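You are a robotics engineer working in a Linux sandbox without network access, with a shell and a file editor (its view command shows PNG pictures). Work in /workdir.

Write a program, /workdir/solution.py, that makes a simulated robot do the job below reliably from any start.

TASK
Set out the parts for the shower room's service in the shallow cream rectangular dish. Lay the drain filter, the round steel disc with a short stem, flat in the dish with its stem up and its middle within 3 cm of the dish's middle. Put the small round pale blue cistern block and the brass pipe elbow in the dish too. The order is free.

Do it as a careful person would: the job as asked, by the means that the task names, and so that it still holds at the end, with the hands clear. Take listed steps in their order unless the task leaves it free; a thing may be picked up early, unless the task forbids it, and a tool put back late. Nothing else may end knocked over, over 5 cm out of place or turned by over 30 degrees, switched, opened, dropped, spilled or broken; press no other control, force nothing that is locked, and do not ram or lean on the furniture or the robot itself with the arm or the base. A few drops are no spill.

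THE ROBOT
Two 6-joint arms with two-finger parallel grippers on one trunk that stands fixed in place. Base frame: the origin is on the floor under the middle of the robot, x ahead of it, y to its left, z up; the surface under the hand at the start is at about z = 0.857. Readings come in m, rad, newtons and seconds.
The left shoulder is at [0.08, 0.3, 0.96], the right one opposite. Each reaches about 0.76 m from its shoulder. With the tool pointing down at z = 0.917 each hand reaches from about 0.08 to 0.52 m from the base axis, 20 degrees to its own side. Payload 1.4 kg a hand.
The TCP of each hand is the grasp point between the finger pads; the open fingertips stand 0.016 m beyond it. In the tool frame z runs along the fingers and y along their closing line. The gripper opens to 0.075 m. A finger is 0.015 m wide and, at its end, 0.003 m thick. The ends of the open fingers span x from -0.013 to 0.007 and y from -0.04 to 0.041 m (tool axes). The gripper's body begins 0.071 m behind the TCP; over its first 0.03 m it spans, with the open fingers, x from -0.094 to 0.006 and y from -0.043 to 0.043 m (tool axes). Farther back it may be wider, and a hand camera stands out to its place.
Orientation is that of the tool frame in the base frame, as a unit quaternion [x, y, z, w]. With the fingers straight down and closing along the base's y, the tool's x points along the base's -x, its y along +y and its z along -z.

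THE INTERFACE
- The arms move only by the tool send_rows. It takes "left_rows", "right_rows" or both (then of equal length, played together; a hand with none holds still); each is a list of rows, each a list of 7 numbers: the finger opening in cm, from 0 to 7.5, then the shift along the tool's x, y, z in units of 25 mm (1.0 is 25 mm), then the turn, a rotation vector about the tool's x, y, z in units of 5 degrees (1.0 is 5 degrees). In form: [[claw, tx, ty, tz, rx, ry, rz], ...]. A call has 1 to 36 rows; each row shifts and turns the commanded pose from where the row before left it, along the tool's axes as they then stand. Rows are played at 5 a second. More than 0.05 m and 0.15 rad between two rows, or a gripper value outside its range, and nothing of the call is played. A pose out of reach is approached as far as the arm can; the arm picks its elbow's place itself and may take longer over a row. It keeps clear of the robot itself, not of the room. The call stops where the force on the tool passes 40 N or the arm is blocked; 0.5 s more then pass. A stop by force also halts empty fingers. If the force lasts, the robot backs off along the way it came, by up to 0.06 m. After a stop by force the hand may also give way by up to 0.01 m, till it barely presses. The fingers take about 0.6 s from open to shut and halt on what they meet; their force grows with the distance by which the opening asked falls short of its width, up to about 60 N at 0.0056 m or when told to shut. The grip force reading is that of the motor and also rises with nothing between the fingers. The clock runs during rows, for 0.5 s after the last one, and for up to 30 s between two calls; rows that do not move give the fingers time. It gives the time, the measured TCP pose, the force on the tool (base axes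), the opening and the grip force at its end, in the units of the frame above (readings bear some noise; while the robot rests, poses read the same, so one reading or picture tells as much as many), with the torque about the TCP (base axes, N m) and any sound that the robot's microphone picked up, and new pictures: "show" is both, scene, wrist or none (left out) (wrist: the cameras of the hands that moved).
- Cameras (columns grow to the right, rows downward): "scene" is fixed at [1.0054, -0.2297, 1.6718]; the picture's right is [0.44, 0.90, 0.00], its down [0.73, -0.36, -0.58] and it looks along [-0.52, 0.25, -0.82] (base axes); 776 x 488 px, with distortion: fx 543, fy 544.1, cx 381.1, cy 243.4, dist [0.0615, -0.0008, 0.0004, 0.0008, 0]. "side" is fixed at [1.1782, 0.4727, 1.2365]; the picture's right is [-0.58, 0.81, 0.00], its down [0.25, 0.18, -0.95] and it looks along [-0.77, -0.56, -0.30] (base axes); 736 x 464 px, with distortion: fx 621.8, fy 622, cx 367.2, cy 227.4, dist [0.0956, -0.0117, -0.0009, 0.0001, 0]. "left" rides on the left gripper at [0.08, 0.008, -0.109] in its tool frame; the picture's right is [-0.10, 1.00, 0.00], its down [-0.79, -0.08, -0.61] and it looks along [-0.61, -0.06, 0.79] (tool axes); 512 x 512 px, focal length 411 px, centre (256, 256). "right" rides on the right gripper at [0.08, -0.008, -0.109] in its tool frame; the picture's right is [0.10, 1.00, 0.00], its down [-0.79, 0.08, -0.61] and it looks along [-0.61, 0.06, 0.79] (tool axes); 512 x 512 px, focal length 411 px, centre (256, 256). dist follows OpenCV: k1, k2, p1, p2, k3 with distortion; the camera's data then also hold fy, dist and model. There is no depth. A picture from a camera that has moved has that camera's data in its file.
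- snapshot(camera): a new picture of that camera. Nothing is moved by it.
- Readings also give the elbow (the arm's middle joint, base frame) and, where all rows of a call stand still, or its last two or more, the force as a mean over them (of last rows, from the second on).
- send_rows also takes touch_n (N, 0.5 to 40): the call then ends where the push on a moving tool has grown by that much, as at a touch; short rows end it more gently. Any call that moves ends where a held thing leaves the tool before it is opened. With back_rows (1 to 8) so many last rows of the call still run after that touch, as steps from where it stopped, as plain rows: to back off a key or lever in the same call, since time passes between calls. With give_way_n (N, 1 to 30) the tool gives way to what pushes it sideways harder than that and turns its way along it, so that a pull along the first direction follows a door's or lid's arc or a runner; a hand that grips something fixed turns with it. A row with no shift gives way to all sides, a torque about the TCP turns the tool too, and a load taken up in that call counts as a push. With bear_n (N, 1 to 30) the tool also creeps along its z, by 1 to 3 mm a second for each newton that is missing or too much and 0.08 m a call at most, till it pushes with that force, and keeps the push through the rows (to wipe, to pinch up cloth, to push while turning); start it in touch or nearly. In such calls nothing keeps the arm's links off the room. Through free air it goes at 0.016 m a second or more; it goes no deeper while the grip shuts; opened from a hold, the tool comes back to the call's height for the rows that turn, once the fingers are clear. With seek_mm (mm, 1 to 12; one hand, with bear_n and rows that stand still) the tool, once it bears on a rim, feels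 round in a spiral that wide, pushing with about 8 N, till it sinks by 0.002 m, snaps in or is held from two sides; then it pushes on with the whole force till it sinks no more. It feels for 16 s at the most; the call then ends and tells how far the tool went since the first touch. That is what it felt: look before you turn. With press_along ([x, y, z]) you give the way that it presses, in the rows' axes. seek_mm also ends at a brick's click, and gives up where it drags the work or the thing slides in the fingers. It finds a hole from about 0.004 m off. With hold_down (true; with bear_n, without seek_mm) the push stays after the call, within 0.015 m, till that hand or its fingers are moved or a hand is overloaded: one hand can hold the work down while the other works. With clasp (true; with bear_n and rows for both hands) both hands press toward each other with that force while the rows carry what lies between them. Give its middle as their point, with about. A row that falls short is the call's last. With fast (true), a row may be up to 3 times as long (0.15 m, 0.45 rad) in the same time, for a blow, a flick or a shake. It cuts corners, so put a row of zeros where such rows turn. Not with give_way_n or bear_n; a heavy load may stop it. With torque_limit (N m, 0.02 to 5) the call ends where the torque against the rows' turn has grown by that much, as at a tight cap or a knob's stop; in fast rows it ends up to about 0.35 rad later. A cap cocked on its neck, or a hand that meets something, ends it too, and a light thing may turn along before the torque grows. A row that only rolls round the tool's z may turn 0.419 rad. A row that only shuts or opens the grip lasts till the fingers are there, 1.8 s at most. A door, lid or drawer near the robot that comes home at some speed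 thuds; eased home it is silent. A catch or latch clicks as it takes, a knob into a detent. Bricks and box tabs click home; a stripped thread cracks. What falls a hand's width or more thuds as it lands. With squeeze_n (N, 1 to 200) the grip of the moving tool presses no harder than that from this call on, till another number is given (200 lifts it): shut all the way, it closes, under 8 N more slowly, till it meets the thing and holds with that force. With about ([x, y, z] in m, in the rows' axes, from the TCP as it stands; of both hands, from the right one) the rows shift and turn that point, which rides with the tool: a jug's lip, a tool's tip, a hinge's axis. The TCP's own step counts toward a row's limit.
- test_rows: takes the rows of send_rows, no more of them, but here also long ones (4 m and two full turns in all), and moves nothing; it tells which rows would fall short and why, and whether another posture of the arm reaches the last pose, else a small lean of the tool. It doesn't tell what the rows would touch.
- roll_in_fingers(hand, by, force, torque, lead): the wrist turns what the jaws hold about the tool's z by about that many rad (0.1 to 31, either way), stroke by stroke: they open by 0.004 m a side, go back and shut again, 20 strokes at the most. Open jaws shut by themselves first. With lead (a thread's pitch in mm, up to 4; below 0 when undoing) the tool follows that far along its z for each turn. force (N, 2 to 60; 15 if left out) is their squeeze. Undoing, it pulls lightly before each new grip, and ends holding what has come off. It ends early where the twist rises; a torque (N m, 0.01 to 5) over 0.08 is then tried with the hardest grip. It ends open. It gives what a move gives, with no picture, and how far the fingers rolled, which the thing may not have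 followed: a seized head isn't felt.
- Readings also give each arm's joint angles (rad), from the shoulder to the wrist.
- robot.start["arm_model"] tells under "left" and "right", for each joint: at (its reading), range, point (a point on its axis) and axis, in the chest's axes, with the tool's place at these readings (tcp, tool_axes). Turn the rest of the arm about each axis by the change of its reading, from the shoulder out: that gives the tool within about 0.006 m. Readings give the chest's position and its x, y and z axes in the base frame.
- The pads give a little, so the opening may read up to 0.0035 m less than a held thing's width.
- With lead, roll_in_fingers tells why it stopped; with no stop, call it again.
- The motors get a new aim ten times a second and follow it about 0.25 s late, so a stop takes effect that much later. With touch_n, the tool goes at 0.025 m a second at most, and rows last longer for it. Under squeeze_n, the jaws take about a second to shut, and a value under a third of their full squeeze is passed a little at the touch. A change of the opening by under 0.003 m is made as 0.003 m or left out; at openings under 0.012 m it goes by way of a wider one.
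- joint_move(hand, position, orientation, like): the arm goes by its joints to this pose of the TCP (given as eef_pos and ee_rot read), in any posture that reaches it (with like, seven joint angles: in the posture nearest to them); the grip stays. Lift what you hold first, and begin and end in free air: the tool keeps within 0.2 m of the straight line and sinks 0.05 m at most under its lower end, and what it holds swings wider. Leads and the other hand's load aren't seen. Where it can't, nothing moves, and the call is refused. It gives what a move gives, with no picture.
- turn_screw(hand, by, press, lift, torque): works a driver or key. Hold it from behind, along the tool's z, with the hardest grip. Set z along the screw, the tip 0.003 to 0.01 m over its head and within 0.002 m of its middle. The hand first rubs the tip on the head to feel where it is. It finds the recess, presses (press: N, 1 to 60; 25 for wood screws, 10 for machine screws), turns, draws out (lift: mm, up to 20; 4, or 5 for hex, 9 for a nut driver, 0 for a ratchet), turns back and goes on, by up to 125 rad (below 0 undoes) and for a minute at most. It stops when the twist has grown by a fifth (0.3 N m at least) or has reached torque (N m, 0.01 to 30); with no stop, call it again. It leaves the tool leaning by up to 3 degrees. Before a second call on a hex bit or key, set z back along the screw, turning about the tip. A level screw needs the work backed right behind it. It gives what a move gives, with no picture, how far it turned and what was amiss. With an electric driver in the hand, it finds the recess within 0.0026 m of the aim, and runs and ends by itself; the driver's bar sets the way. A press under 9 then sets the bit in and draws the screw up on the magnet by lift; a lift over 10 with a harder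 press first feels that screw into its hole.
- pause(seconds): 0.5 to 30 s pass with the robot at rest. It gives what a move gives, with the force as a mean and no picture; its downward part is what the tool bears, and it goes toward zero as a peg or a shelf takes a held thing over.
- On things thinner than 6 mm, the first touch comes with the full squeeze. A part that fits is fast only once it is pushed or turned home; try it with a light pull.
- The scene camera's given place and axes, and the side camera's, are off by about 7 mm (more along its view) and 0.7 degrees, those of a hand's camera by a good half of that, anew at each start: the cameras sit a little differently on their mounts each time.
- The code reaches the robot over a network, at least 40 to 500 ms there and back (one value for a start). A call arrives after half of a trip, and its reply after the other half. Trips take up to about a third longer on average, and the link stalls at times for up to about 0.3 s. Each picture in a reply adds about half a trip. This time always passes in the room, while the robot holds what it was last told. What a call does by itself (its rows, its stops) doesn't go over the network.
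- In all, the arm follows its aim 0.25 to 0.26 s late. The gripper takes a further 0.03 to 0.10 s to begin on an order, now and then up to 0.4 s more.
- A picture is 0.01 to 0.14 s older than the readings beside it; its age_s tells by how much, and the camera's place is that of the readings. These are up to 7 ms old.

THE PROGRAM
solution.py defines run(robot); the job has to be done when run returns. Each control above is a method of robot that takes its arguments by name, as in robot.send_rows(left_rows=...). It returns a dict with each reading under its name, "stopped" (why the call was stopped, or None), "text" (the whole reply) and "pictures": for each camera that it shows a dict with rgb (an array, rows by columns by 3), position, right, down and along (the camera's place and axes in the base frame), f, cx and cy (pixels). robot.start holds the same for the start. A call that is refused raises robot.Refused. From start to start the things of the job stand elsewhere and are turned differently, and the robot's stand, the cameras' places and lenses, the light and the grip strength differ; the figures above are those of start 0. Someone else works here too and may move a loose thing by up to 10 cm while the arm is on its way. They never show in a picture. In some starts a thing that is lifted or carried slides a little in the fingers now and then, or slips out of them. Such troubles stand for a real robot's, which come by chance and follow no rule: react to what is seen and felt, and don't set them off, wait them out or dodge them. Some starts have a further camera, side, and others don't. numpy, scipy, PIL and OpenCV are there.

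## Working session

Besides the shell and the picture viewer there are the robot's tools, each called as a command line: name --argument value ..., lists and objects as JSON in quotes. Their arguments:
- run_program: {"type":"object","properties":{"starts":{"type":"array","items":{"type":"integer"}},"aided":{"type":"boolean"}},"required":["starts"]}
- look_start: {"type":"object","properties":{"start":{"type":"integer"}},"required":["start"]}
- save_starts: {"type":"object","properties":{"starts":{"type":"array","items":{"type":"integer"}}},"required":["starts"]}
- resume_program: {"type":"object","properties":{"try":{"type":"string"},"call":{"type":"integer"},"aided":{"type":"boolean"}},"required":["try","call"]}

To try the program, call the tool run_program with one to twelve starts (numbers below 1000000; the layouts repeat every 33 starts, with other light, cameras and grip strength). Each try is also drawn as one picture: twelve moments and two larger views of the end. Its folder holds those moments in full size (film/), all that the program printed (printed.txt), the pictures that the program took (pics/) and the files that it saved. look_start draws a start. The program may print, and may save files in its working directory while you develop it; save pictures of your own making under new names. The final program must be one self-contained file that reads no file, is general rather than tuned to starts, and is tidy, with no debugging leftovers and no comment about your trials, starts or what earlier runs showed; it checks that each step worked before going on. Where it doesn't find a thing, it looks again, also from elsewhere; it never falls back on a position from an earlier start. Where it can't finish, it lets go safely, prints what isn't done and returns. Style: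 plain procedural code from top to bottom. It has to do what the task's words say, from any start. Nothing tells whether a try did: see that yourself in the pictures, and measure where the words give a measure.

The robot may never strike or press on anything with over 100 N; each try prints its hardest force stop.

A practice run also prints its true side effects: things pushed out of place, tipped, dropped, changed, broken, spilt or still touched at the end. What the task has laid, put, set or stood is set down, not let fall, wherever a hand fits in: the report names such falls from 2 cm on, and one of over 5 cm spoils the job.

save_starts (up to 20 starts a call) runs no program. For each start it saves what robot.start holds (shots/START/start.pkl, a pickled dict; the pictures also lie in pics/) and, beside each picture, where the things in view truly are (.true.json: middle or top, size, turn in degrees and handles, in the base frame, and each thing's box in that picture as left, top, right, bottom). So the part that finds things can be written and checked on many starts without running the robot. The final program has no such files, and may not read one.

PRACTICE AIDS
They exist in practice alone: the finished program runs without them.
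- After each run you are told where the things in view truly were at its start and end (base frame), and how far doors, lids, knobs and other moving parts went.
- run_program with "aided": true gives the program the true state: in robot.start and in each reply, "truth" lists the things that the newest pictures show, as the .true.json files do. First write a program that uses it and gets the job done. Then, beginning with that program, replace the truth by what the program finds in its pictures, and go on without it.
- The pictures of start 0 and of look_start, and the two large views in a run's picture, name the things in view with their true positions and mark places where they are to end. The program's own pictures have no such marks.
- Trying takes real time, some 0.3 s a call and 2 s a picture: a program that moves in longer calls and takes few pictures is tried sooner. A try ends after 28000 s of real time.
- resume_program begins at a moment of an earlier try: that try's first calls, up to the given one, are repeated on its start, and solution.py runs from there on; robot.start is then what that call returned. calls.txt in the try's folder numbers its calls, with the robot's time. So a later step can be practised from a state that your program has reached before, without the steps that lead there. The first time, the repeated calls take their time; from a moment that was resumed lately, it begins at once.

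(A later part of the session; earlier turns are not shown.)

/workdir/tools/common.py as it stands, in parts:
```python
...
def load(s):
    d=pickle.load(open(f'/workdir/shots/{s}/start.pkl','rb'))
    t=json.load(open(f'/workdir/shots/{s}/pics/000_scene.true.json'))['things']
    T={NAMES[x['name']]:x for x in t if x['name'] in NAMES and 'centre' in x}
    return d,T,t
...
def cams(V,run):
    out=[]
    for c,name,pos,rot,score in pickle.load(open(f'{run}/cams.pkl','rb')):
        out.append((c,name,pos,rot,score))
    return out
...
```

View /workdir/runs/022_start99/film.png

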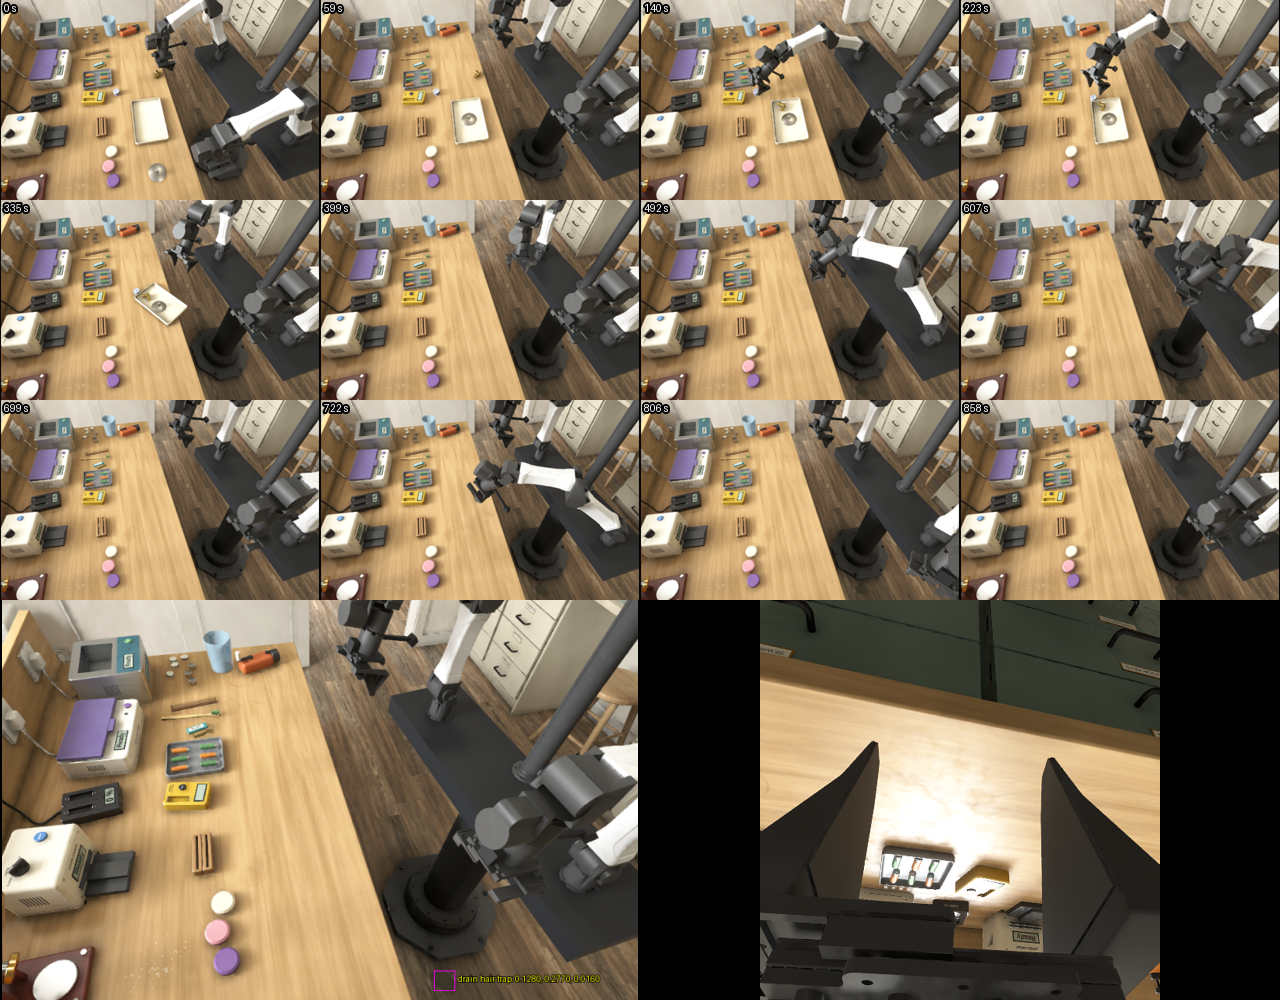

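```bash
cd /workdir && awk '$1>=211 && $1<=400' runs/022_start99/log.txt | grep -v ' see .*block.* 0\.[234][0-9]*$' | cut -c1-200 | head -120; ls runs/022_start99 runs/022_start99/pics | head -80; cat tools/dev.py
```

```text
211  dishcheck [-1. -2.  0.] 0.82 0.82
211   see 59 dish [0.628 0.024 0.869] 0.57
211  dish right shift [ 7.1 14.  -2.4] twist [ 0.7  0.9 -0.6]
211   see 60 elbow [ 0.633 -0.06   0.88 ] 0.56
211   see 61 filter [0.627 0.019 0.867] 0.57
211  lies filter [-3.7  3.4  5.2] tilt 1.1
211  lies elbow [-79.3 -24.7  14.8] tilt 0.1
220   see 65 block [ 0.669 -0.122  0.869] 0.72
220  grasp right block cost 2.3 az 8.0 tilt 40.0 hi 0.0 sh 0.0 open 0.068 grip 10 spare 0.019
223    move right [ 0.647 -0.132  0.92 ] [ 0.9 -0.8  2.3] [0. 0. 0.]
223   see 66 block [ 0.666 -0.118  0.871] 0.72
223  follow block [-2.3  4.5  2. ] 
226    move right [ 0.663 -0.119  0.91 ] [-0.7  0.2  1.2] [-0.3  0.3 -0.8]
227    move right [ 0.663 -0.119  0.892] [ 0.7 -0.7 -0.4] [-0.1  0.2 -1.2]
228    move right [ 0.663 -0.119  0.882] [3.9 2.5 2.8] [-0.3  0.4 -1.1]
230    move right [ 0.663 -0.119  0.882] [3.8 2.1 3.1] [-1.6 -0.5 -2.1]
231    move right [ 0.663 -0.119  0.882] [4.  2.2 3.2] [-3.  -1.2 -3.2]
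232    move right [ 0.663 -0.119  0.882] [ 1.5  0.9 -0.1] [-4.3 -2.  -4.3]
236 STOP stopped in row 1 (right hand): the held thing left the tool; the commanded pose is now the measured one clock: 235.7 left_eef_pos: [0.3186, 0.2846, 1.0432] left_ee_rot: [0.0, 0.982, -0.002, 0
236  closed 0.0027 30.2
241  dishcheck [-88. -79.   0.] 0.79 0.11
244  dishcheck [ 0.  0. -0.] 0.87 0.87
244   see 67 dish [ 0.543 -0.064  0.855] 0.69
244  dish right shift [ 3.6 14.7  0.9] twist [-0.  -0.8 -0.2]
244   see 68 elbow [ 0.594 -0.117  0.879] 0.73
244   see 69 filter [ 0.557 -0.04   0.866] 0.61
253  dishcheck [ 0.  0. -0.] 0.87 0.86
253   see 74 dish [ 0.543 -0.054  0.868] 0.6
253  dish right shift [ 7.1 11.4 -0.7] twist [-0.1  0.9 -0.2]
253   see 75 elbow [ 0.598 -0.116  0.876] 0.58
253   see 76 filter [ 0.555 -0.042  0.868] 0.6
253  lies filter [  9.5 -19.2   4.7] tilt 0.4
253  lies elbow [-74.8 -25.6  14.8] tilt 0.0
262   see 81 block [ 0.642 -0.162  0.875] 0.6
262  grasp left block cost 83.5 az 8.0 tilt 58.0 hi 0.006 sh 0.006 open 0.068 grip 10 spare -0.019
262  release left block cost 0.8 spot [ 0.078 -0.036  0.004] swing 10.0 nod -6.0 spare 0.152
262  grasp right block cost 2.5 az 0.0 tilt 34.0 hi 0.006 sh 0.0 open 0.068 grip 9 spare 0.028
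262  release right block cost 0.1 spot [-0.06   0.036  0.004] swing 0.0 nod 0.0 spare 0.118
262 fetch block right
269  dishcheck [ 0. -0.  0.] 0.87 0.87
269   see 82 dish [ 0.542 -0.061  0.86 ] 0.66
269  dish right shift [ 4.7 13.5 -0.1] twist [-0.1  0.1 -0.2]
269   see 83 elbow [ 0.591 -0.117  0.881] 0.6
269   see 84 filter [ 0.555 -0.041  0.867] 0.62
269  lies filter [  9.8 -19.2   5. ] tilt 0.8
269  lies elbow [-75.4 -25.5  14.8] tilt 0.2
277   see 85 block [ 0.638 -0.159  0.872] 0.8
277  grasp right block cost 3.1 az 32.0 tilt 40.0 hi 0.0 sh 0.0 open 0.05 grip 13 spare 0.032
281    move right [ 0.621 -0.176  0.923] [-1.  -0.3 -1. ] [0. 0. 0.]
281   see 86 block [ 0.638 -0.158  0.871] 0.78
281  follow block [-0.   0.7 -1.1] 
284    move right [ 0.635 -0.161  0.91 ] [0.  0.5 0.6] [0.4 0.1 0.4]
285    move right [ 0.635 -0.161  0.892] [2.3 0.3 5.9] [ 0.3 -0.1  0.2]
286    move right [ 0.635 -0.161  0.892] [2.7 1.1 5.3] [-0.5 -0.2 -1.9]
287    move right [ 0.635 -0.161  0.892] [2.9 1.2 5.2] [-1.4 -0.5 -3.7]
289    move right [ 0.635 -0.161  0.892] [4.1 1.3 5.3] [-2.5 -0.9 -5.5]
290    move right [ 0.635 -0.161  0.882] [ 5.   2.5 14.4] [-3.9 -1.4 -7.4]
292    move right [ 0.635 -0.161  0.882] [ 5.4  2.5 14.5] [-5.7 -2.2 -8. ]
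293    move right [ 0.635 -0.161  0.882] [ 5.2  2.5 14.7] [-7.6 -3.1 -8. ]
294    move right [ 0.635 -0.161  0.882] [ 3.3  2.5 15. ] [-8. -4. -8.]
300  dishcheck [3. 2. 0.] 0.85 0.87
300   see 87 dish [ 0.543 -0.056  0.862] 0.63
300  dish right shift [ 2.4 11.1 -0.3] twist [-0.3 -0.1 -0.1]
300   see 88 elbow [ 0.594 -0.116  0.88 ] 0.64
300   see 89 filter [ 0.555 -0.041  0.867] 0.62
309  dishcheck [3. 2. 0.] 0.87 0.85
309   see 94 dish [ 0.54  -0.061  0.86 ] 0.65
309  dish right shift [ 1.3 13.3  0.6] twist [ 0.  -1.  -0.3]
309   see 95 elbow [ 0.594 -0.116  0.88 ] 0.72
309   see 96 filter [ 0.557 -0.039  0.865] 0.59
319  dishcheck [3. 2. 0.] 0.86 0.84
319   see 101 dish [ 0.544 -0.054  0.869] 0.6
319  dish right shift [ 4.6  9.7 -0.8] twist [-0.1  0.9 -0.2]
319   see 102 elbow [ 0.599 -0.115  0.875] 0.57
319   see 103 filter [ 0.555 -0.041  0.868] 0.62
319  lies filter [  9.6 -19.2   4.7] tilt 0.4
319  lies elbow [-74.9 -25.6  14.8] tilt 0.1
328   see 108 block [ 0.642 -0.162  0.874] 0.62
328  grasp left block cost 83.4 az 8.0 tilt 58.0 hi 0.006 sh 0.006 open 0.068 grip 10 spare -0.019
328  release left block cost 0.7 spot [ 0.072 -0.036  0.004] swing 20.0 nod -3.0 spare 0.148
328  grasp right block cost 2.9 az 0.0 tilt 34.0 hi 0.006 sh 0.0 open 0.068 grip 9 spare 0.025
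328  release right block cost 0.1 spot [-0.048  0.036  0.004] swing 0.0 nod 0.0 spare 0.113
328 fetch block right
334  dishcheck [0. 0. 0.] 0.87 0.87
334   see 109 dish [ 0.541 -0.06   0.86 ] 0.67
334  dish right shift [ 5.2 12.5 -0.1] twist [-0.1  0.1 -0.2]
334   see 110 elbow [ 0.591 -0.115  0.883] 0.6
334   see 111 filter [ 0.558 -0.039  0.867] 0.65
334  lies filter [  9.8 -19.1   5. ] tilt 0.8
334  lies elbow [-75.1 -25.4  14.8] tilt 0.2
342   see 112 block [ 0.639 -0.161  0.872] 0.79
342  grasp right block cost 2.6 az -8.0 tilt 34.0 hi 0.006 sh 0.0 open 0.068 grip 8 spare 0.025
345    move right [ 0.616 -0.163  0.93 ] [-0.3  1.3  1.3] [0. 0. 0.]
345   see 113 block [ 0.639 -0.155  0.873] 0.78
345  follow block [-0.3  5.7  0.3] 
348    move right [ 0.635 -0.156  0.918] [-0.5  0.2  0.1] [ 0.1 -0.5 -0.4]
350    move right [ 0.635 -0.156  0.9  ] [-0.9 -2.  -2.3] [ 0.3 -0.5 -0.5]
351    move right [ 0.635 -0.156  0.89 ] [-1.2  0.1 -0.7] [0.6 0.1 0.3]
357  closed 0.0359 28.6
358    move right [ 0.631 -0.155  0.923] [ -4.8  -5.5 -13.8] [1.1 0.1 0.6]
360    move right [ 0.631 -0.155  0.923] [-3.9 -4.  -9.9] [2.7 2.  5.4]
361    move right [ 0.631 -0.155  0.923] [-0.9 -4.6 -9.6] [4.1 3.4 8. ]
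362    move right [ 0.631 -0.155  0.923] [ -2.5  -3.3 -11.3] [4.4 5.  8. ]
362  release right block cost 0.1 spot [-0.066  0.036  0.004] swing 0.0 nod 0.0 spare 0.112
366    move right [ 0.532 -0.133  0.929] [ 0.6  0.2 -6.8] [5.3 6.2 8. ]
367    move right [ 0.532 -0.133  0.929] [ 0.6 -1.2 -7. ] [5.1 6.1 8. ]
368    move right [ 0.532 -0.133  0.929] [ 0.5  0.3 -7.5] [4.8 6.6 8. ]
370    move right [ 0.532 -0.133  0.929] [ 1.3  0.2 -4.5] [4.6 6.5 8. ]
370  dishcheck [-108.   17.    0.] 0.8 0.03
370  release right block cost 0.1 spot [-0.048  0.036  0.004] swing 0.0 nod 0.0 spare 0.136
374    move right [ 0.415 -0.103  0.929] [-0.3  2.  -1.9] [4.2 6.4 8. ]
374  dishcheck [-18.  86.   0.] 0.41 0.08
374  release right block cost 0.0 spot [0.078 0.018 0.004] swing 0.0 nod 0.0 spare 0.077
379    move right [0.403 0.116 0.929] [ 3.8 -1.1 -5. ] [4.3 5.7 8. ]
380    move right [0.403 0.116 0.929] [ 5.1 -1.5 -3.8] [2.9 6.1 8. ]
381    move right [0.403 0.116 0.929] [ 2.3 -0.  -6.9] [1.2 6.6 8. ]
382    move right [0.403 0.116 0.929] [ 3.4 -1.6 -6.3] [0.4 6.6 8. ]
382  dishcheck [-11. -26.   0.] 0.39 0.38
386    down [-0.6  1.1 -1.2] [6.3, 7.4, 0.1]
387    down [-0.2  1.4 -3. ] [3.2, 4.1, -0.2]
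runs/022_start99:
calls.txt
cams.pkl
film
film.png
log.txt
moves.pkl
pics
printed.txt
solution.py
tiles.png

runs/022_start99/pics:
000_left.json
000_left.png
000_right.json
000_right.png
000_scene.json
000_scene.png
000_side.json
000_side.png
006_scene.json
006_scene.png
009_left.json
009_left.png
010_scene.json
010_scene.png
013_left.json
013_left.png
015_left.json
015_left.png
024_scene.json
024_scene.png
034_left.json
034_left.png
035_scene.json
035_scene.png
038_scene.json
038_scene.png
041_right.json
041_right.png
042_scene.json
042_scene.png
045_right.json
045_right.png
048_right.json
048_right.png
057_scene.json
057_scene.png
065_right.json
065_right.png
066_scene.json
066_scene.png
069_scene.json
069_scene.png
072_right.json
072_right.png
073_scene.json
073_scene.png
076_right.json
076_right.png
078_right.json
078_right.png
089_right.json
089_right.png
090_scene.json
090_scene.png
093_right.json
093_right.png
094_scene.json
094_scene.png
097_right.json
097_right.png
098_scene.json
098_scene.png
101_scene.json
101_scene.png
103_right.json
103_right.png
104_scene.json
import numpy as np, cv2, pickle, types
import common as _c
_S={'job':None,'tiles':[],'cams':[],'truth':{}}
__all__=['LOG','SHOW','NOTE','BEGIN','END']
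class _P:
    def __init__(s,r): s._r=r
    def __getattr__(s,k):
        v=getattr(s._r,k)
        if k not in('snapshot','send_rows'): return v
        def f(**a):
            r=v(**a)
            if k=='snapshot' and r.get('truth'): _S['truth'].update(_c.T_of(r))
            return r
        return f
import atexit
def _dump(): pickle.dump(_S['moves'],open('moves.pkl','wb')); pickle.dump(_S['cams'],open('cams.pkl','wb'))
def BEGIN(job,g): atexit.register(_dump); job['robot']=_P(job['robot']); _S.update(moves=[],job=job,V=types.SimpleNamespace(**g),tiles=[],cams=[],truth={}); open('log.txt','w').close(); NOTE(job)
def LOG(job,*a):
    job=_S['job']
    if job is None: print(*a); return
    with open('log.txt','a') as f: print(round(job['now']['clock']),*a,file=f)
def NOTE(job):
    r=job['now']
    if 'left' in job: _S['moves'].append(({h:(job[h]['aim'],job[h]['opening']) for h in('left','right')},{k:v for k,v in r.items() if k not in('pictures','truth')}))
    if r.get('stopped') or 'out of reach' in r.get('text',''): LOG(job,'STOP',r['stopped'],r['text'][:200].replace('\n',' '))
    if r.get('sound') or r.get('sounds'): LOG(job,'SOUND',r.get('sound'),r.get('sounds'))
def SHOW(cam,name,pos,rot,score):
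    if _S['job'] is None: _S['last']=(pos,rot,score); return
    V=_S['V']; k=len(_S['tiles'])
    t=_c.tile(V,cam,name,pos,rot,'',size=160,zoom=1.2 if name=='dish' else 1.8)
    if cam['rot'][2,1]>0: t=t[::-1,::-1].copy()
    l=f"{k} t{_S['job']['now']['clock']:.0f} {name} {score:.2f}"
    cv2.putText(t,l,(2,11),0,0.4,(255,255,255),3); cv2.putText(t,l,(2,11),0,0.4,(160,0,0),1)
    _S['tiles'].append(t); LOG(None,'  see',k,name,np.round(pos,3),round(float(score),2))
    c={q:cam[q] for q in ('pos','rot','focal','centre','dist','size')}; c['png']=cv2.imencode('.png',np.dstack([cam['rgb'],np.uint8(cam['clear']*255)]))[1]
    c['truth']=dict(_S['truth']); c['t']=_S['job']['now']['clock']; c['counter']=_S['job']['counter']
    _S['cams'].append((c,name,pos,rot,score))
    cv2.imwrite('tiles.png',_c.mont(_S['tiles'],10))
def END(job):
    pickle.dump(_S['moves'],open('moves.pkl','wb'))
    if _S['truth']:
        job['robot'].snapshot(camera='scene'); T=_S['truth']; D=T['dish']; out=[]; ok=True
        for n in('filter','elbow','block'):
            q=(np.array(T[n]['centre'])-D['centre'])@_c.Rz(D['yaw']); h=T[n]['foot_top_z'][0]-D['foot_top_z'][0]
            ok&=bool(h<.008 and (np.hypot(*q[:2])<.03 and T[n]['tilt']<5 if n=='filter' else abs(q[0])<.105 and abs(q[1])<.06))
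            out.append(f"{n} {q[0]*1000:.0f},{q[1]*1000:.0f} h{h*1000:.0f} tilt{T[n]['tilt']}")
        LOG(job,'TRUTH','OK' if ok else 'FAIL',' | '.join(out))
    pickle.dump(_S['cams'],open('cams.pkl','wb')); LOG(job,'END',job['done'])
```

```bash
cd /workdir && awk 'NR>=120 && NR<=205' runs/022_start99/calls.txt | cut -c1-110 | grep -i snapshot; python3 - <<'E'
import pickle,numpy as np
M=pickle.load(open('/workdir/runs/022_start99/moves.pkl','rb'))
np.set_printoptions(precision=4,suppress=True)
for a,r in M:
    if 222<r['clock']<242 or 283<r['clock']<296 or 347<r['clock']<372:
        print(r['clock'],a['right'][0][0],a['right'][1],np.array(r['right_eef_pos']),r['right_contact_force'],r['right_opening'],r['right_grip_force'],[ (k,v) for k,v in r.items() if 'sound' in k or 'hear' in k])
E
```

```text
132 300.2 s snapshot
133 300.7 s snapshot
135 309.4 s snapshot
136 309.9 s snapshot
138 319.3 s snapshot
139 319.9 s snapshot
141 328.6 s snapshot
143 334.6 s snapshot
144 335.1 s snapshot
146 342.6 s snapshot
148 345.6 s snapshot
161 369.9 s snapshot
163 373.9 s snapshot
168 382.7 s snapshot
176 394.1 s snapshot
177 394.6 s snapshot
179 398.7 s snapshot
180 399.2 s snapshot
182 404.3 s snapshot
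183 404.8 s snapshot
185 410.5 s snapshot
188 422.9 s snapshot
191 438.0 s snapshot
194 450.4 s snapshot
196 459.7 s snapshot
199 470.7 s snapshot
202 488.1 s snapshot
203 488.6 s snapshot
205 491.5 s snapshot
223.2 [ 0.6411 -0.1476  0.9183] 0.075 [ 0.6407 -0.1469  0.9243] [-11.7, -2.5, -2.3] 0.0749 0.1 []
225.6 [ 0.6546 -0.1315  0.9067] 0.06800717488526184 [ 0.655  -0.1332  0.9133] [-9.2, -2.6, -1.8] 0.0679 0.1 []
227.1 [ 0.6547 -0.1344  0.8843] 0.06800717488526184 [ 0.6564 -0.1341  0.8937] [-10.1, -2.1, -0.8] 0.0679 0.9 []
228.4 [ 0.6537 -0.132   0.8744] 0.06800717488526184 [ 0.6596 -0.1309  0.8869] [-12.4, -2.5, -0.6] 0.0679 0.2 []
229.6 [ 0.6542 -0.1349  0.8786] 0.06800717488526184 [ 0.6595 -0.1313  0.8872] [-0.6, -0.2, -0.3] 0.0679 0.2 []
230.7 [ 0.6525 -0.1351  0.8763] 0.06800717488526184 [ 0.6597 -0.1312  0.8873] [12.3, 3.5, 2.1] 0.0683 0.1 []
232.0 [ 0.6512 -0.1362  0.8752] 0.06800717488526184 [ 0.6572 -0.1325  0.884 ] [-4.3, -1.7, 0.1] 0.0683 0.7 []
235.7 [ 0.6512 -0.1362  0.8752] 0.0 [ 0.655  -0.1332  0.8846] [9.3, 2.5, 1.2] 0.0027 30.2 []
237.2 [ 0.6501 -0.1356  0.9461] 0.0 [ 0.6463 -0.1367  0.9395] [-10.3, -3.2, -4.7] 0.0027 31.1 []
238.3 [ 0.6414 -0.139   0.9462] 0.0 [ 0.6379 -0.1414  0.9327] [-6.1, -0.9, -4.2] 0.0027 31.2 []
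240.6 [ 0.4824 -0.0599  1.0243] 0.075 [ 0.4851 -0.0591  1.0161] [6.7, 3.0, 1.9] 0.0749 0.1 []
283.7 [ 0.6299 -0.1728  0.9058] 0.050020845631908395 [ 0.6302 -0.174   0.9103] [-10.0, -1.4, -1.5] 0.0499 0.1 []
285.2 [ 0.6303 -0.1758  0.8906] 0.050020845631908395 [ 0.6325 -0.1742  0.8976] [4.0, -0.2, 2.1] 0.0499 0.0 []
286.3 [ 0.6282 -0.1742  0.8816] 0.050020845631908395 [ 0.6329 -0.1734  0.897 ] [-5.2, -1.0, 2.4] 0.0499 0.2 []
287.4 [ 0.6271 -0.1754  0.8816] 0.050020845631908395 [ 0.6331 -0.1733  0.8969] [-10.8, -0.7, 0.2] 0.0499 0.1 []
288.6 [ 0.6277 -0.176   0.8819] 0.050020845631908395 [ 0.6343 -0.1732  0.897 ] [7.9, 0.7, 5.3] 0.0499 0.3 []
289.9 [ 0.6233 -0.1758  0.8656] 0.050020845631908395 [ 0.6352 -0.172   0.8961] [2.3, -0.9, 5.5] 0.0499 0.0 []
291.5 [ 0.6242 -0.1765  0.8695] 0.050020845631908395 [ 0.6356 -0.172   0.8962] [-7.4, -1.2, 3.0] 0.0499 0.0 []
293.0 [ 0.6221 -0.1762  0.8695] 0.050020845631908395 [ 0.6354 -0.172   0.8964] [-8.9, -0.1, 1.7] 0.0499 0.0 []
294.5 [ 0.6215 -0.1769  0.8695] 0.050020845631908395 [ 0.6335 -0.172   0.8967] [-7.0, -0.5, 2.3] 0.0499 0.1 []
347.9 [ 0.6293 -0.1672  0.9133] 0.06800916677474941 [ 0.6293 -0.1681  0.9181] [-8.0, -2.2, -1.7] 0.0671 0.1 []
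349.5 [ 0.6307 -0.1703  0.9038] 0.06800916677474941 [ 0.6289 -0.1703  0.8977] [7.1, 1.1, 1.3] 0.0671 0.1 []
350.6 [ 0.6303 -0.166   0.8946] 0.06800916677474941 [ 0.6286 -0.1682  0.8893] [1.0, -0.6, 0.2] 0.0671 0.1 []
356.7 [ 0.6303 -0.166   0.8946] 0.0 [ 0.6259 -0.1676  0.8882] [-5.0, -1.6, -2.1] 0.0359 28.6 []
358.5 [ 0.6267 -0.1676  0.9195] 0.0 [ 0.6211 -0.1731  0.9094] [-13.9, -4.7, -5.3] 0.0359 29.0 []
359.8 [ 0.6283 -0.1629  0.9329] 0.0 [ 0.622  -0.1716  0.9133] [-12.9, -4.8, -5.7] 0.0359 29.0 []
361.1 [ 0.6306 -0.1655  0.9355] 0.0 [ 0.625  -0.1722  0.9136] [4.2, 0.9, -2.2] 0.0359 28.9 []
362.5 [ 0.6306 -0.1623  0.9355] 0.0 [ 0.6234 -0.1709  0.9119] [7.0, 0.9, -0.7] 0.0359 29.1 []
365.6 [ 0.5311 -0.1376  0.9408] 0.0 [ 0.5275 -0.1455  0.9227] [7.4, 2.0, -1.1] 0.0359 28.3 []
366.9 [ 0.532  -0.141   0.9408] 0.0 [ 0.5275 -0.1469  0.9225] [7.3, 1.7, -1.6] 0.0359 29.2 []
368.4 [ 0.5317 -0.1404  0.9408] 0.0 [ 0.5274 -0.1454  0.922 ] [4.1, 1.1, -3.5] 0.0359 28.6 []
369.6 [ 0.5315 -0.1405  0.9408] 0.0 [ 0.5282 -0.1455  0.925 ] [5.0, 1.1, -1.2] 0.0359 29.0 []
```

```bash
cd /workdir && ls runs/022_start99/pics/*.png | xargs -n1 basename | awk -F_ '$1>=100 && $1<=165' | tr '\n' ' '; python3 - <<'E'
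import cv2,numpy as np,glob
d='/workdir/runs/022_start99/pics/'
fs=[f for f in sorted(glob.glob(d+'*_right.png')) if 101<=int(f.split('/')[-1][:3])<=148]
keep=[f for f in fs if f.split('/')[-1][:3] in('101','103','105','106','107','108','109','110','146','148')]
print([f.split('/')[-1] for f in fs])
E
grep -e ' 22[03]\.. s' -e ' 281\.. s' -e ' 345\.. s' -e ' 185\.. s' -e ' 24[14]\.. s' runs/022_start99/calls.txt | cut -c1-80
```

```text
101_scene.png 103_right.png 104_scene.png 106_right.png 107_scene.png 109_right.png 110_scene.png 112_right.png 115_right.png 127_right.png 128_scene.png 130_right.png 131_scene.png 133_right.png 134_scene.png 136_scene.png 138_right.png 139_scene.png 141_right.png 143_right.png 157_right.png 158_scene.png 160_right.png 161_scene.png 163_right.png 164_scene.png ['103_right.png', '106_right.png', '109_right.png', '112_right.png', '115_right.png', '127_right.png', '130_right.png', '133_right.png', '138_right.png', '141_right.png', '143_right.png']
78 185.3 s send_rows
79 185.6 s snapshot
89 220.2 s send_rows
90 220.4 s snapshot
91 223.2 s send_rows
92 223.5 s snapshot
104 241.4 s snapshot
105 244.0 s send_rows
106 244.2 s snapshot
107 244.8 s snapshot
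118 281.0 s send_rows
119 281.4 s snapshot
147 345.3 s send_rows
148 345.6 s snapshot
```

```bash
cd /workdir && python3 - <<'E'
import cv2,numpy as np,pickle
C=pickle.load(open('runs/022_start99/cams.pkl','rb'))
def im(k): 
    a=cv2.imdecode(C[k][0]['png'],-1)[...,:3][...,::-1]
    return a
t=[im(k)[::-1,::-1] for k in (65,66,67,85,86,113)]
cv2.imwrite('view/a.png',np.vstack([np.hstack(t[:3]),np.hstack(t[3:])]))
for k in (44,65,66,67,85,86,113):
    T=C[k][0]['truth']; print(k,C[k][0]['t'],{n:(T[n]['centre'],T[n].get('yaw'),T[n].get('tilt')) for n in('dish','block')}, C[k][2].round(3), C[k][3][:,2].round(2))
E
```

```text
44 185.3 {'dish': ([0.624, 0.015, 0.871], 81.0, 0), 'block': ([0.661, -0.131, 0.873], -80.0, 0)} [ 0.639 -0.095  0.875] [0. 0. 1.]
65 220.2 {'dish': ([0.624, 0.015, 0.871], 81.0, 0), 'block': ([0.661, -0.131, 0.873], -80.0, 0)} [ 0.669 -0.122  0.869] [0. 0. 1.]
66 223.2 {'dish': ([0.624, 0.015, 0.871], 81.0, 0), 'block': ([0.661, -0.131, 0.873], -80.0, 0)} [ 0.666 -0.118  0.871] [0.01 0.   1.  ]
67 244.0 {'dish': ([0.535, -0.064, 0.871], 117.0, 0), 'block': ([0.634, -0.17, 0.873], 0.0, 0)} [ 0.543 -0.064  0.855] [0.01 0.03 1.  ]
85 277.1 {'dish': ([0.535, -0.064, 0.871], 117.0, 0), 'block': ([0.634, -0.17, 0.873], 0.0, 0)} [ 0.638 -0.159  0.872] [ 0. -0.  1.]
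86 281.0 {'dish': ([0.535, -0.064, 0.871], 117.0, 0), 'block': ([0.634, -0.17, 0.873], 0.0, 0)} [ 0.638 -0.158  0.871] [0.01 0.   1.  ]
113 345.3 {'dish': ([0.537, -0.063, 0.871], 118.0, 0), 'block': ([0.634, -0.17, 0.873], 0.0, 0)} [ 0.639 -0.155  0.873] [ 0. -0.  1.]
```

View /workdir/view/a.png

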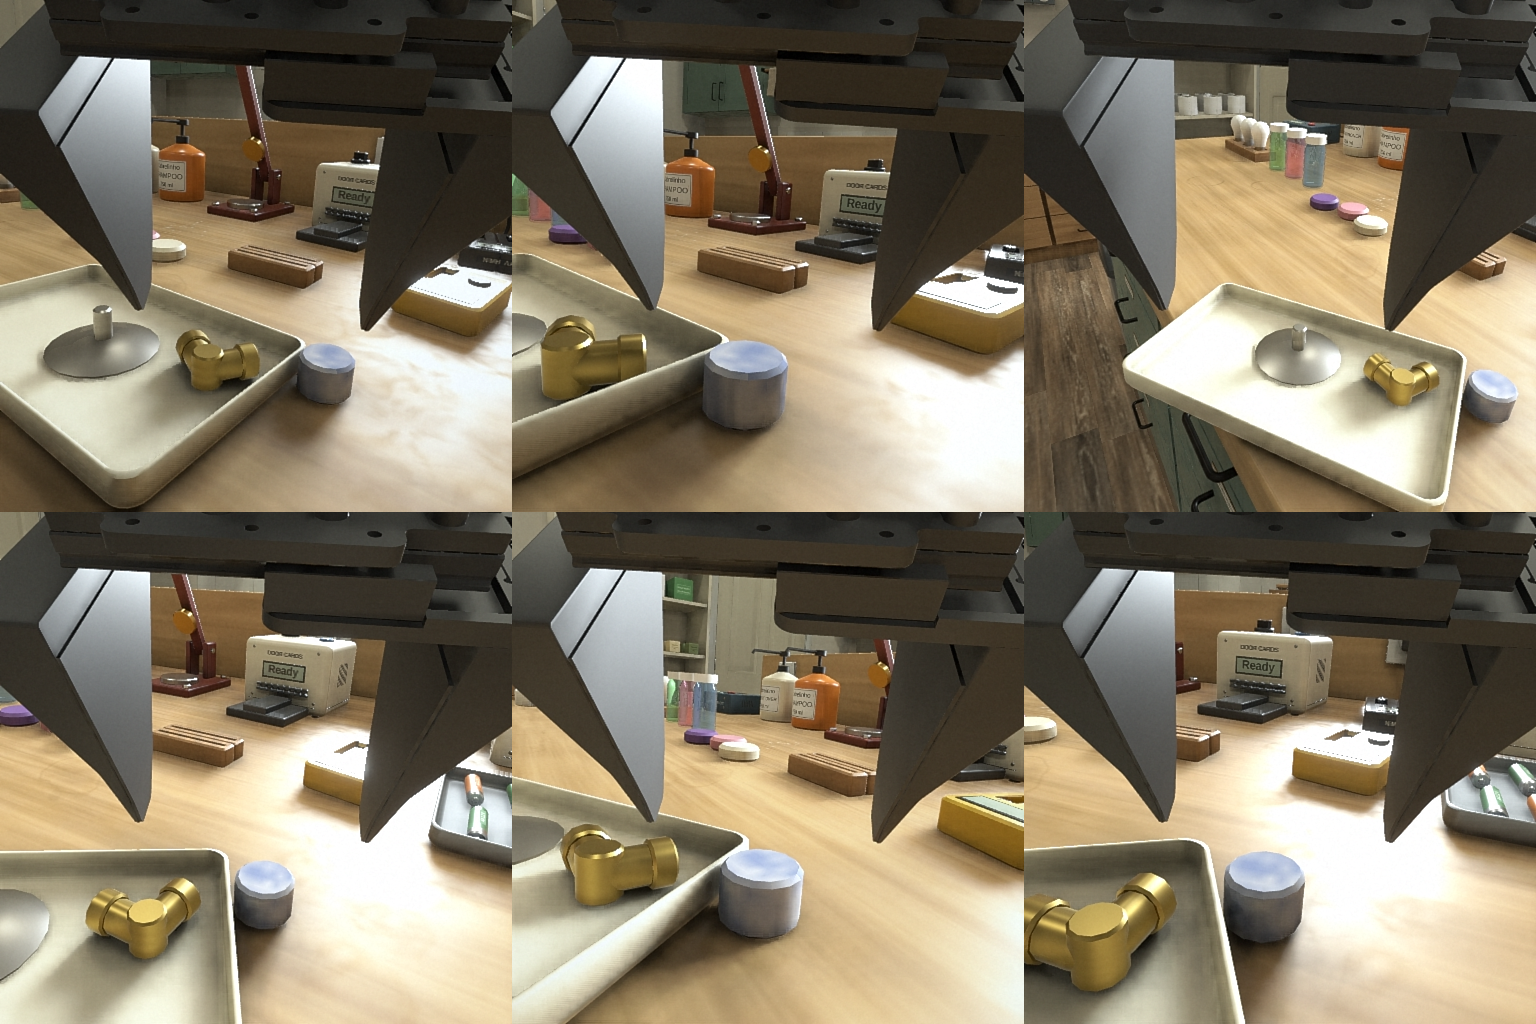

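```bash
cd /workdir && cat tools/exp_drop.py; cat tools/common.py | head -60; python3 - <<'E'
import glob,re,collections
W=collections.defaultdict(list); hi=[]; dr=[]
for f in sorted(glob.glob('runs/0[12]*/log.txt')):
    L=open(f).read().splitlines(); last=None
    for i,l in enumerate(L):
        t=l.split()
        if len(t)>3 and t[1]=='grasp': last=t
        if len(t)>3 and t[1]=='drag': lastd=l
        if len(t)>2 and t[1]=='closed' and last:
            W[last[3]].append(float(t[2]))
            if float(last[5])>3.5: hi.append((f[5:-8],last[3],last[5],last[7],last[9],last[-1],t[2]))
        if len(t)>2 and t[1]=='dragged': dr.append((f[5:-8],lastd[:130]))
for k,v in W.items(): print(k,sorted(collections.Counter(round(x*1000) for x in v).items()))
print(sorted(W['block'])[-8:])
for h in hi: print(*h)
for d in dr: print(*d)
E
```

```text
_carry, _dropped = carry, {}


def carry(job, hand, name):
    _dropped[name] = _dropped.get(name, 0) + 1
    if _dropped[name] > 1:
        return _carry(job, hand, name)
    rng = np.random.default_rng(int(job["now"]["clock"] * 10))
    start, axes = tool_pose(job, hand)
    dish = job["things"]["dish"]
    held = held_pose(job, name, start, axes)
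    way = np.linspace(job["things"][name][0], dish[0], 300)
    off = rng.uniform(-1, 1) * {"filter": 0.02, "elbow": 0.01, "block": 0.007}[name]
    spot = np.r_[way[np.argmin(abs(dish_distance(dish, way) + 0.002 - off))][:2], dish[0][2] + DISH_FLOOR + CARRY_HEIGHT]
    _, pos, rot = plan_release(job, hand, name, axes, held, 0.03, spot[None], np.zeros(1))
    move_exactly(job, hand, start + CARRY_HEIGHT * UP, axes, 0.05, 0.005) and move_exactly(job, hand, pos, rot, 0.08, 0.005)
    set_fingers(job, hand, 0.075)
    rise(job, hand, 0.13)
    import dev
    job["robot"].snapshot(camera=hand)
    T = dev._S["truth"][name]
    LOG(job, "TRUTH-dropped", name, round(off, 3), T["centre"], "tilt", T["tilt"])
import json,pickle,glob,numpy as np,cv2,os
NAMES={'drain hair trap':'filter','cream welcome tray':'dish','cistern block':'block','brass elbow':'elbow'}
def starts(): return sorted(int(p.split('/')[-1]) for p in glob.glob('/workdir/shots/*'))
def load(s):
    d=pickle.load(open(f'/workdir/shots/{s}/start.pkl','rb'))
    t=json.load(open(f'/workdir/shots/{s}/pics/000_scene.true.json'))['things']
    T={NAMES[x['name']]:x for x in t if x['name'] in NAMES and 'centre' in x}
    return d,T,t
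def proj(p,X):
    X=np.atleast_2d(X)-p['position']
    z=X@p['along']; x=X@p['right']/z; y=X@p['down']/z
    if 'dist' in p:
        k1,k2,p1,p2,k3=p['dist']; r=x*x+y*y; g=1+k1*r+k2*r*r+k3*r**3
        x,y=x*g+2*p1*x*y+p2*(r+2*x*x), y*g+p1*(r+2*y*y)+2*p2*x*y
    return np.stack([p['f']*x+p['cx'],p.get('fy',p['f'])*y+p['cy']],-1)
def mont(ims,cols):
    ims=list(ims)
    while len(ims)%cols: ims.append(np.zeros_like(ims[0]))
    return np.vstack([np.hstack(ims[i:i+cols]) for i in range(0,len(ims),cols)])
def things(r):
    t=r['truth']; t=t['things'] if isinstance(t,dict) else t
    return t
def T_of(r): return {NAMES[x['name']]:x for x in things(r) if x['name'] in NAMES and 'centre' in x}
def foot(x): return np.r_[x['centre'][:2],x['foot_top_z'][0]+(0.001 if 'elbow' in x['name'] else 0)]
def Rz(deg):
    a=np.radians(deg); return np.array([[np.cos(a),-np.sin(a),0],[np.sin(a),np.cos(a),0],[0,0,1]])
def tile(V,cam,name,pos,rot,txt='',size=200,zoom=1.5,draw=True):
    mid=pos+rot[:,2]*0.01*(name in('dish','filter')); u=V.project(cam,mid); w=zoom*max(V.RADIUS[name],.022)*cam['focal'][0]/np.linalg.norm(mid-cam['pos']); k=2*w/size
    im=cv2.warpAffine(cam['rgb'][...,::-1].copy(),np.array([[k,0,u[0]-w],[0,k,u[1]-w]]),(size,size),flags=cv2.WARP_INVERSE_MAP|cv2.INTER_CUBIC)
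    if draw:
      for q in V.outline_in(cam,name,pos,rot)[1]:
        x,y=np.round((q-u+w)/k).astype(int)
        if 0<=x<size and 0<=y<size: im[y,x]=(0,0,255)
    for i,l in enumerate(txt.split('\n')):
        cv2.putText(im,l,(2,11+12*i),0,0.38,(255,255,255),3); cv2.putText(im,l,(2,11+12*i),0,0.38,(160,0,0),1)
    return im
def cams(V,run):
    out=[]
    for c,name,pos,rot,score in pickle.load(open(f'{run}/cams.pkl','rb')):
        out.append((c,name,pos,rot,score))
    return out
def opened(V,c):
    if 'rgb' not in c:
        im=cv2.imdecode(c['png'],-1); c['rgb']=im[...,:3].copy(); c['clear']=np.float32(im[...,3]/255); c['contrast']=V.contrast_image(c['rgb'])
    return c
def pic(V,path):
    d=json.load(open(path+'.json')); d['rgb']=cv2.imread(path+'.png')[...,::-1]; return V.camera_of(d)
block [(3, 1), (32, 1), (33, 55), (36, 1)]
filter [(10, 5), (11, 62)]
elbow [(0, 1), (21, 1), (22, 1), (25, 1), (40, 2), (42, 1), (43, 25), (44, 31), (45, 1), (49, 1), (54, 1), (58, 4)]
[0.0331, 0.0332, 0.0332, 0.0332, 0.0332, 0.0332, 0.0334, 0.0359]
011_start9 block 7.0 16.0 56.0 0.005 0.0323
014_start67 elbow 4.7 -1.0 50.0 0.012 0.0579
014_start67 block 6.3 0.0 56.0 0.002 0.033
014_start68 block 6.2 8.0 56.0 0.002 0.0328
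017_start13 elbow 3.6 4.0 47.0 0.017 0.0543
017_start14 elbow 3.8 -35.0 44.0 0.031 0.0213
018_start16 elbow 7.1 -3.0 54.0 0.006 0.0
022_start100 block 6.0 0.0 56.0 0.004 0.0328
022_start100 block 4.0 0.0 54.0 0.005 0.0328
022_start101 block 8.1 8.0 56.0 0.003 0.033
022_start106 block 7.3 0.0 56.0 0.003 0.0327
022_start108 block 6.6 0.0 56.0 0.005 0.0329
022_start110 block 6.0 0.0 56.0 0.005 0.033
010_start18 20  drag right block cost 1.9 [  8.  72. -60.] beyond 0.004 pull [-0.052 -0.03  -0.   ] spare 0.013 body 0.014 dist 0.804
010_start18 62  drag right block cost 2.3 [  8.  72. -60.] beyond 0.004 pull [-0.052 -0.03  -0.   ] spare 0.011 body 0.014 dist 0.803
010_start18 101  drag right block cost 2.4 [  8.  72. -60.] beyond 0.004 pull [-0.052 -0.03  -0.   ] spare 0.01 body 0.014 dist 0.803
010_start9 32  drag left block cost 0.7 [ 0. 70. 60.] beyond 0.008 pull [-0.056  0.022  0.   ] spare 0.017 body 0.017 dist 0.755
011_start18 114  drag right block cost 7.4 [-8. 74. 90.] beyond 0.004 pull [-0.056 -0.02  -0.   ] spare 0.003 body 0.005 dist 0.812
011_start18 153  drag right block cost 0.4 [  8.  66. -45.] beyond 0.008 pull [-0.052 -0.03  -0.   ] spare 0.018 body 0.018 dist 0.756
011_start8 105  drag right block cost 0.3 [  0.  66. -45.] beyond 0.008 pull [-0.059 -0.01  -0.   ] spare 0.025 body 0.018 dist 0.723
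011_start9 217  drag left block cost 1.5 [ 16.  66. -60.] beyond 0.008 pull [-0.056  0.022  0.   ] spare 0.011 body 0.021 dist 0.756
014_start18 253  drag right block cost 7.0 [-8. 74. 90.] beyond 0.004 pull [-0.057 -0.02  -0.   ] spare 0.004 body 0.005 dist 0.812
014_start18 294  drag right block cost 0.3 [  8.  66. -45.] beyond 0.008 pull [-0.052 -0.03  -0.   ] spare 0.019 body 0.018 dist 0.755
014_start44 130  drag right block cost 0.3 [  0.  64. -45.] beyond 0.008 pull [-0.057 -0.017 -0.   ] spare 0.022 body 0.023 dist 0.701
022_start107 135  drag right block cost 0.3 [  0.  64. -45.] beyond 0.008 pull [-0.059 -0.01  -0.   ] spare 0.022 body 0.023 dist 0.701
022_start110 211  drag right block cost 3.6 [  0.  70. -60.] beyond 0.008 pull [-0.058  0.016  0.   ] spare 0.02 body 0.017 dist 0.728
```

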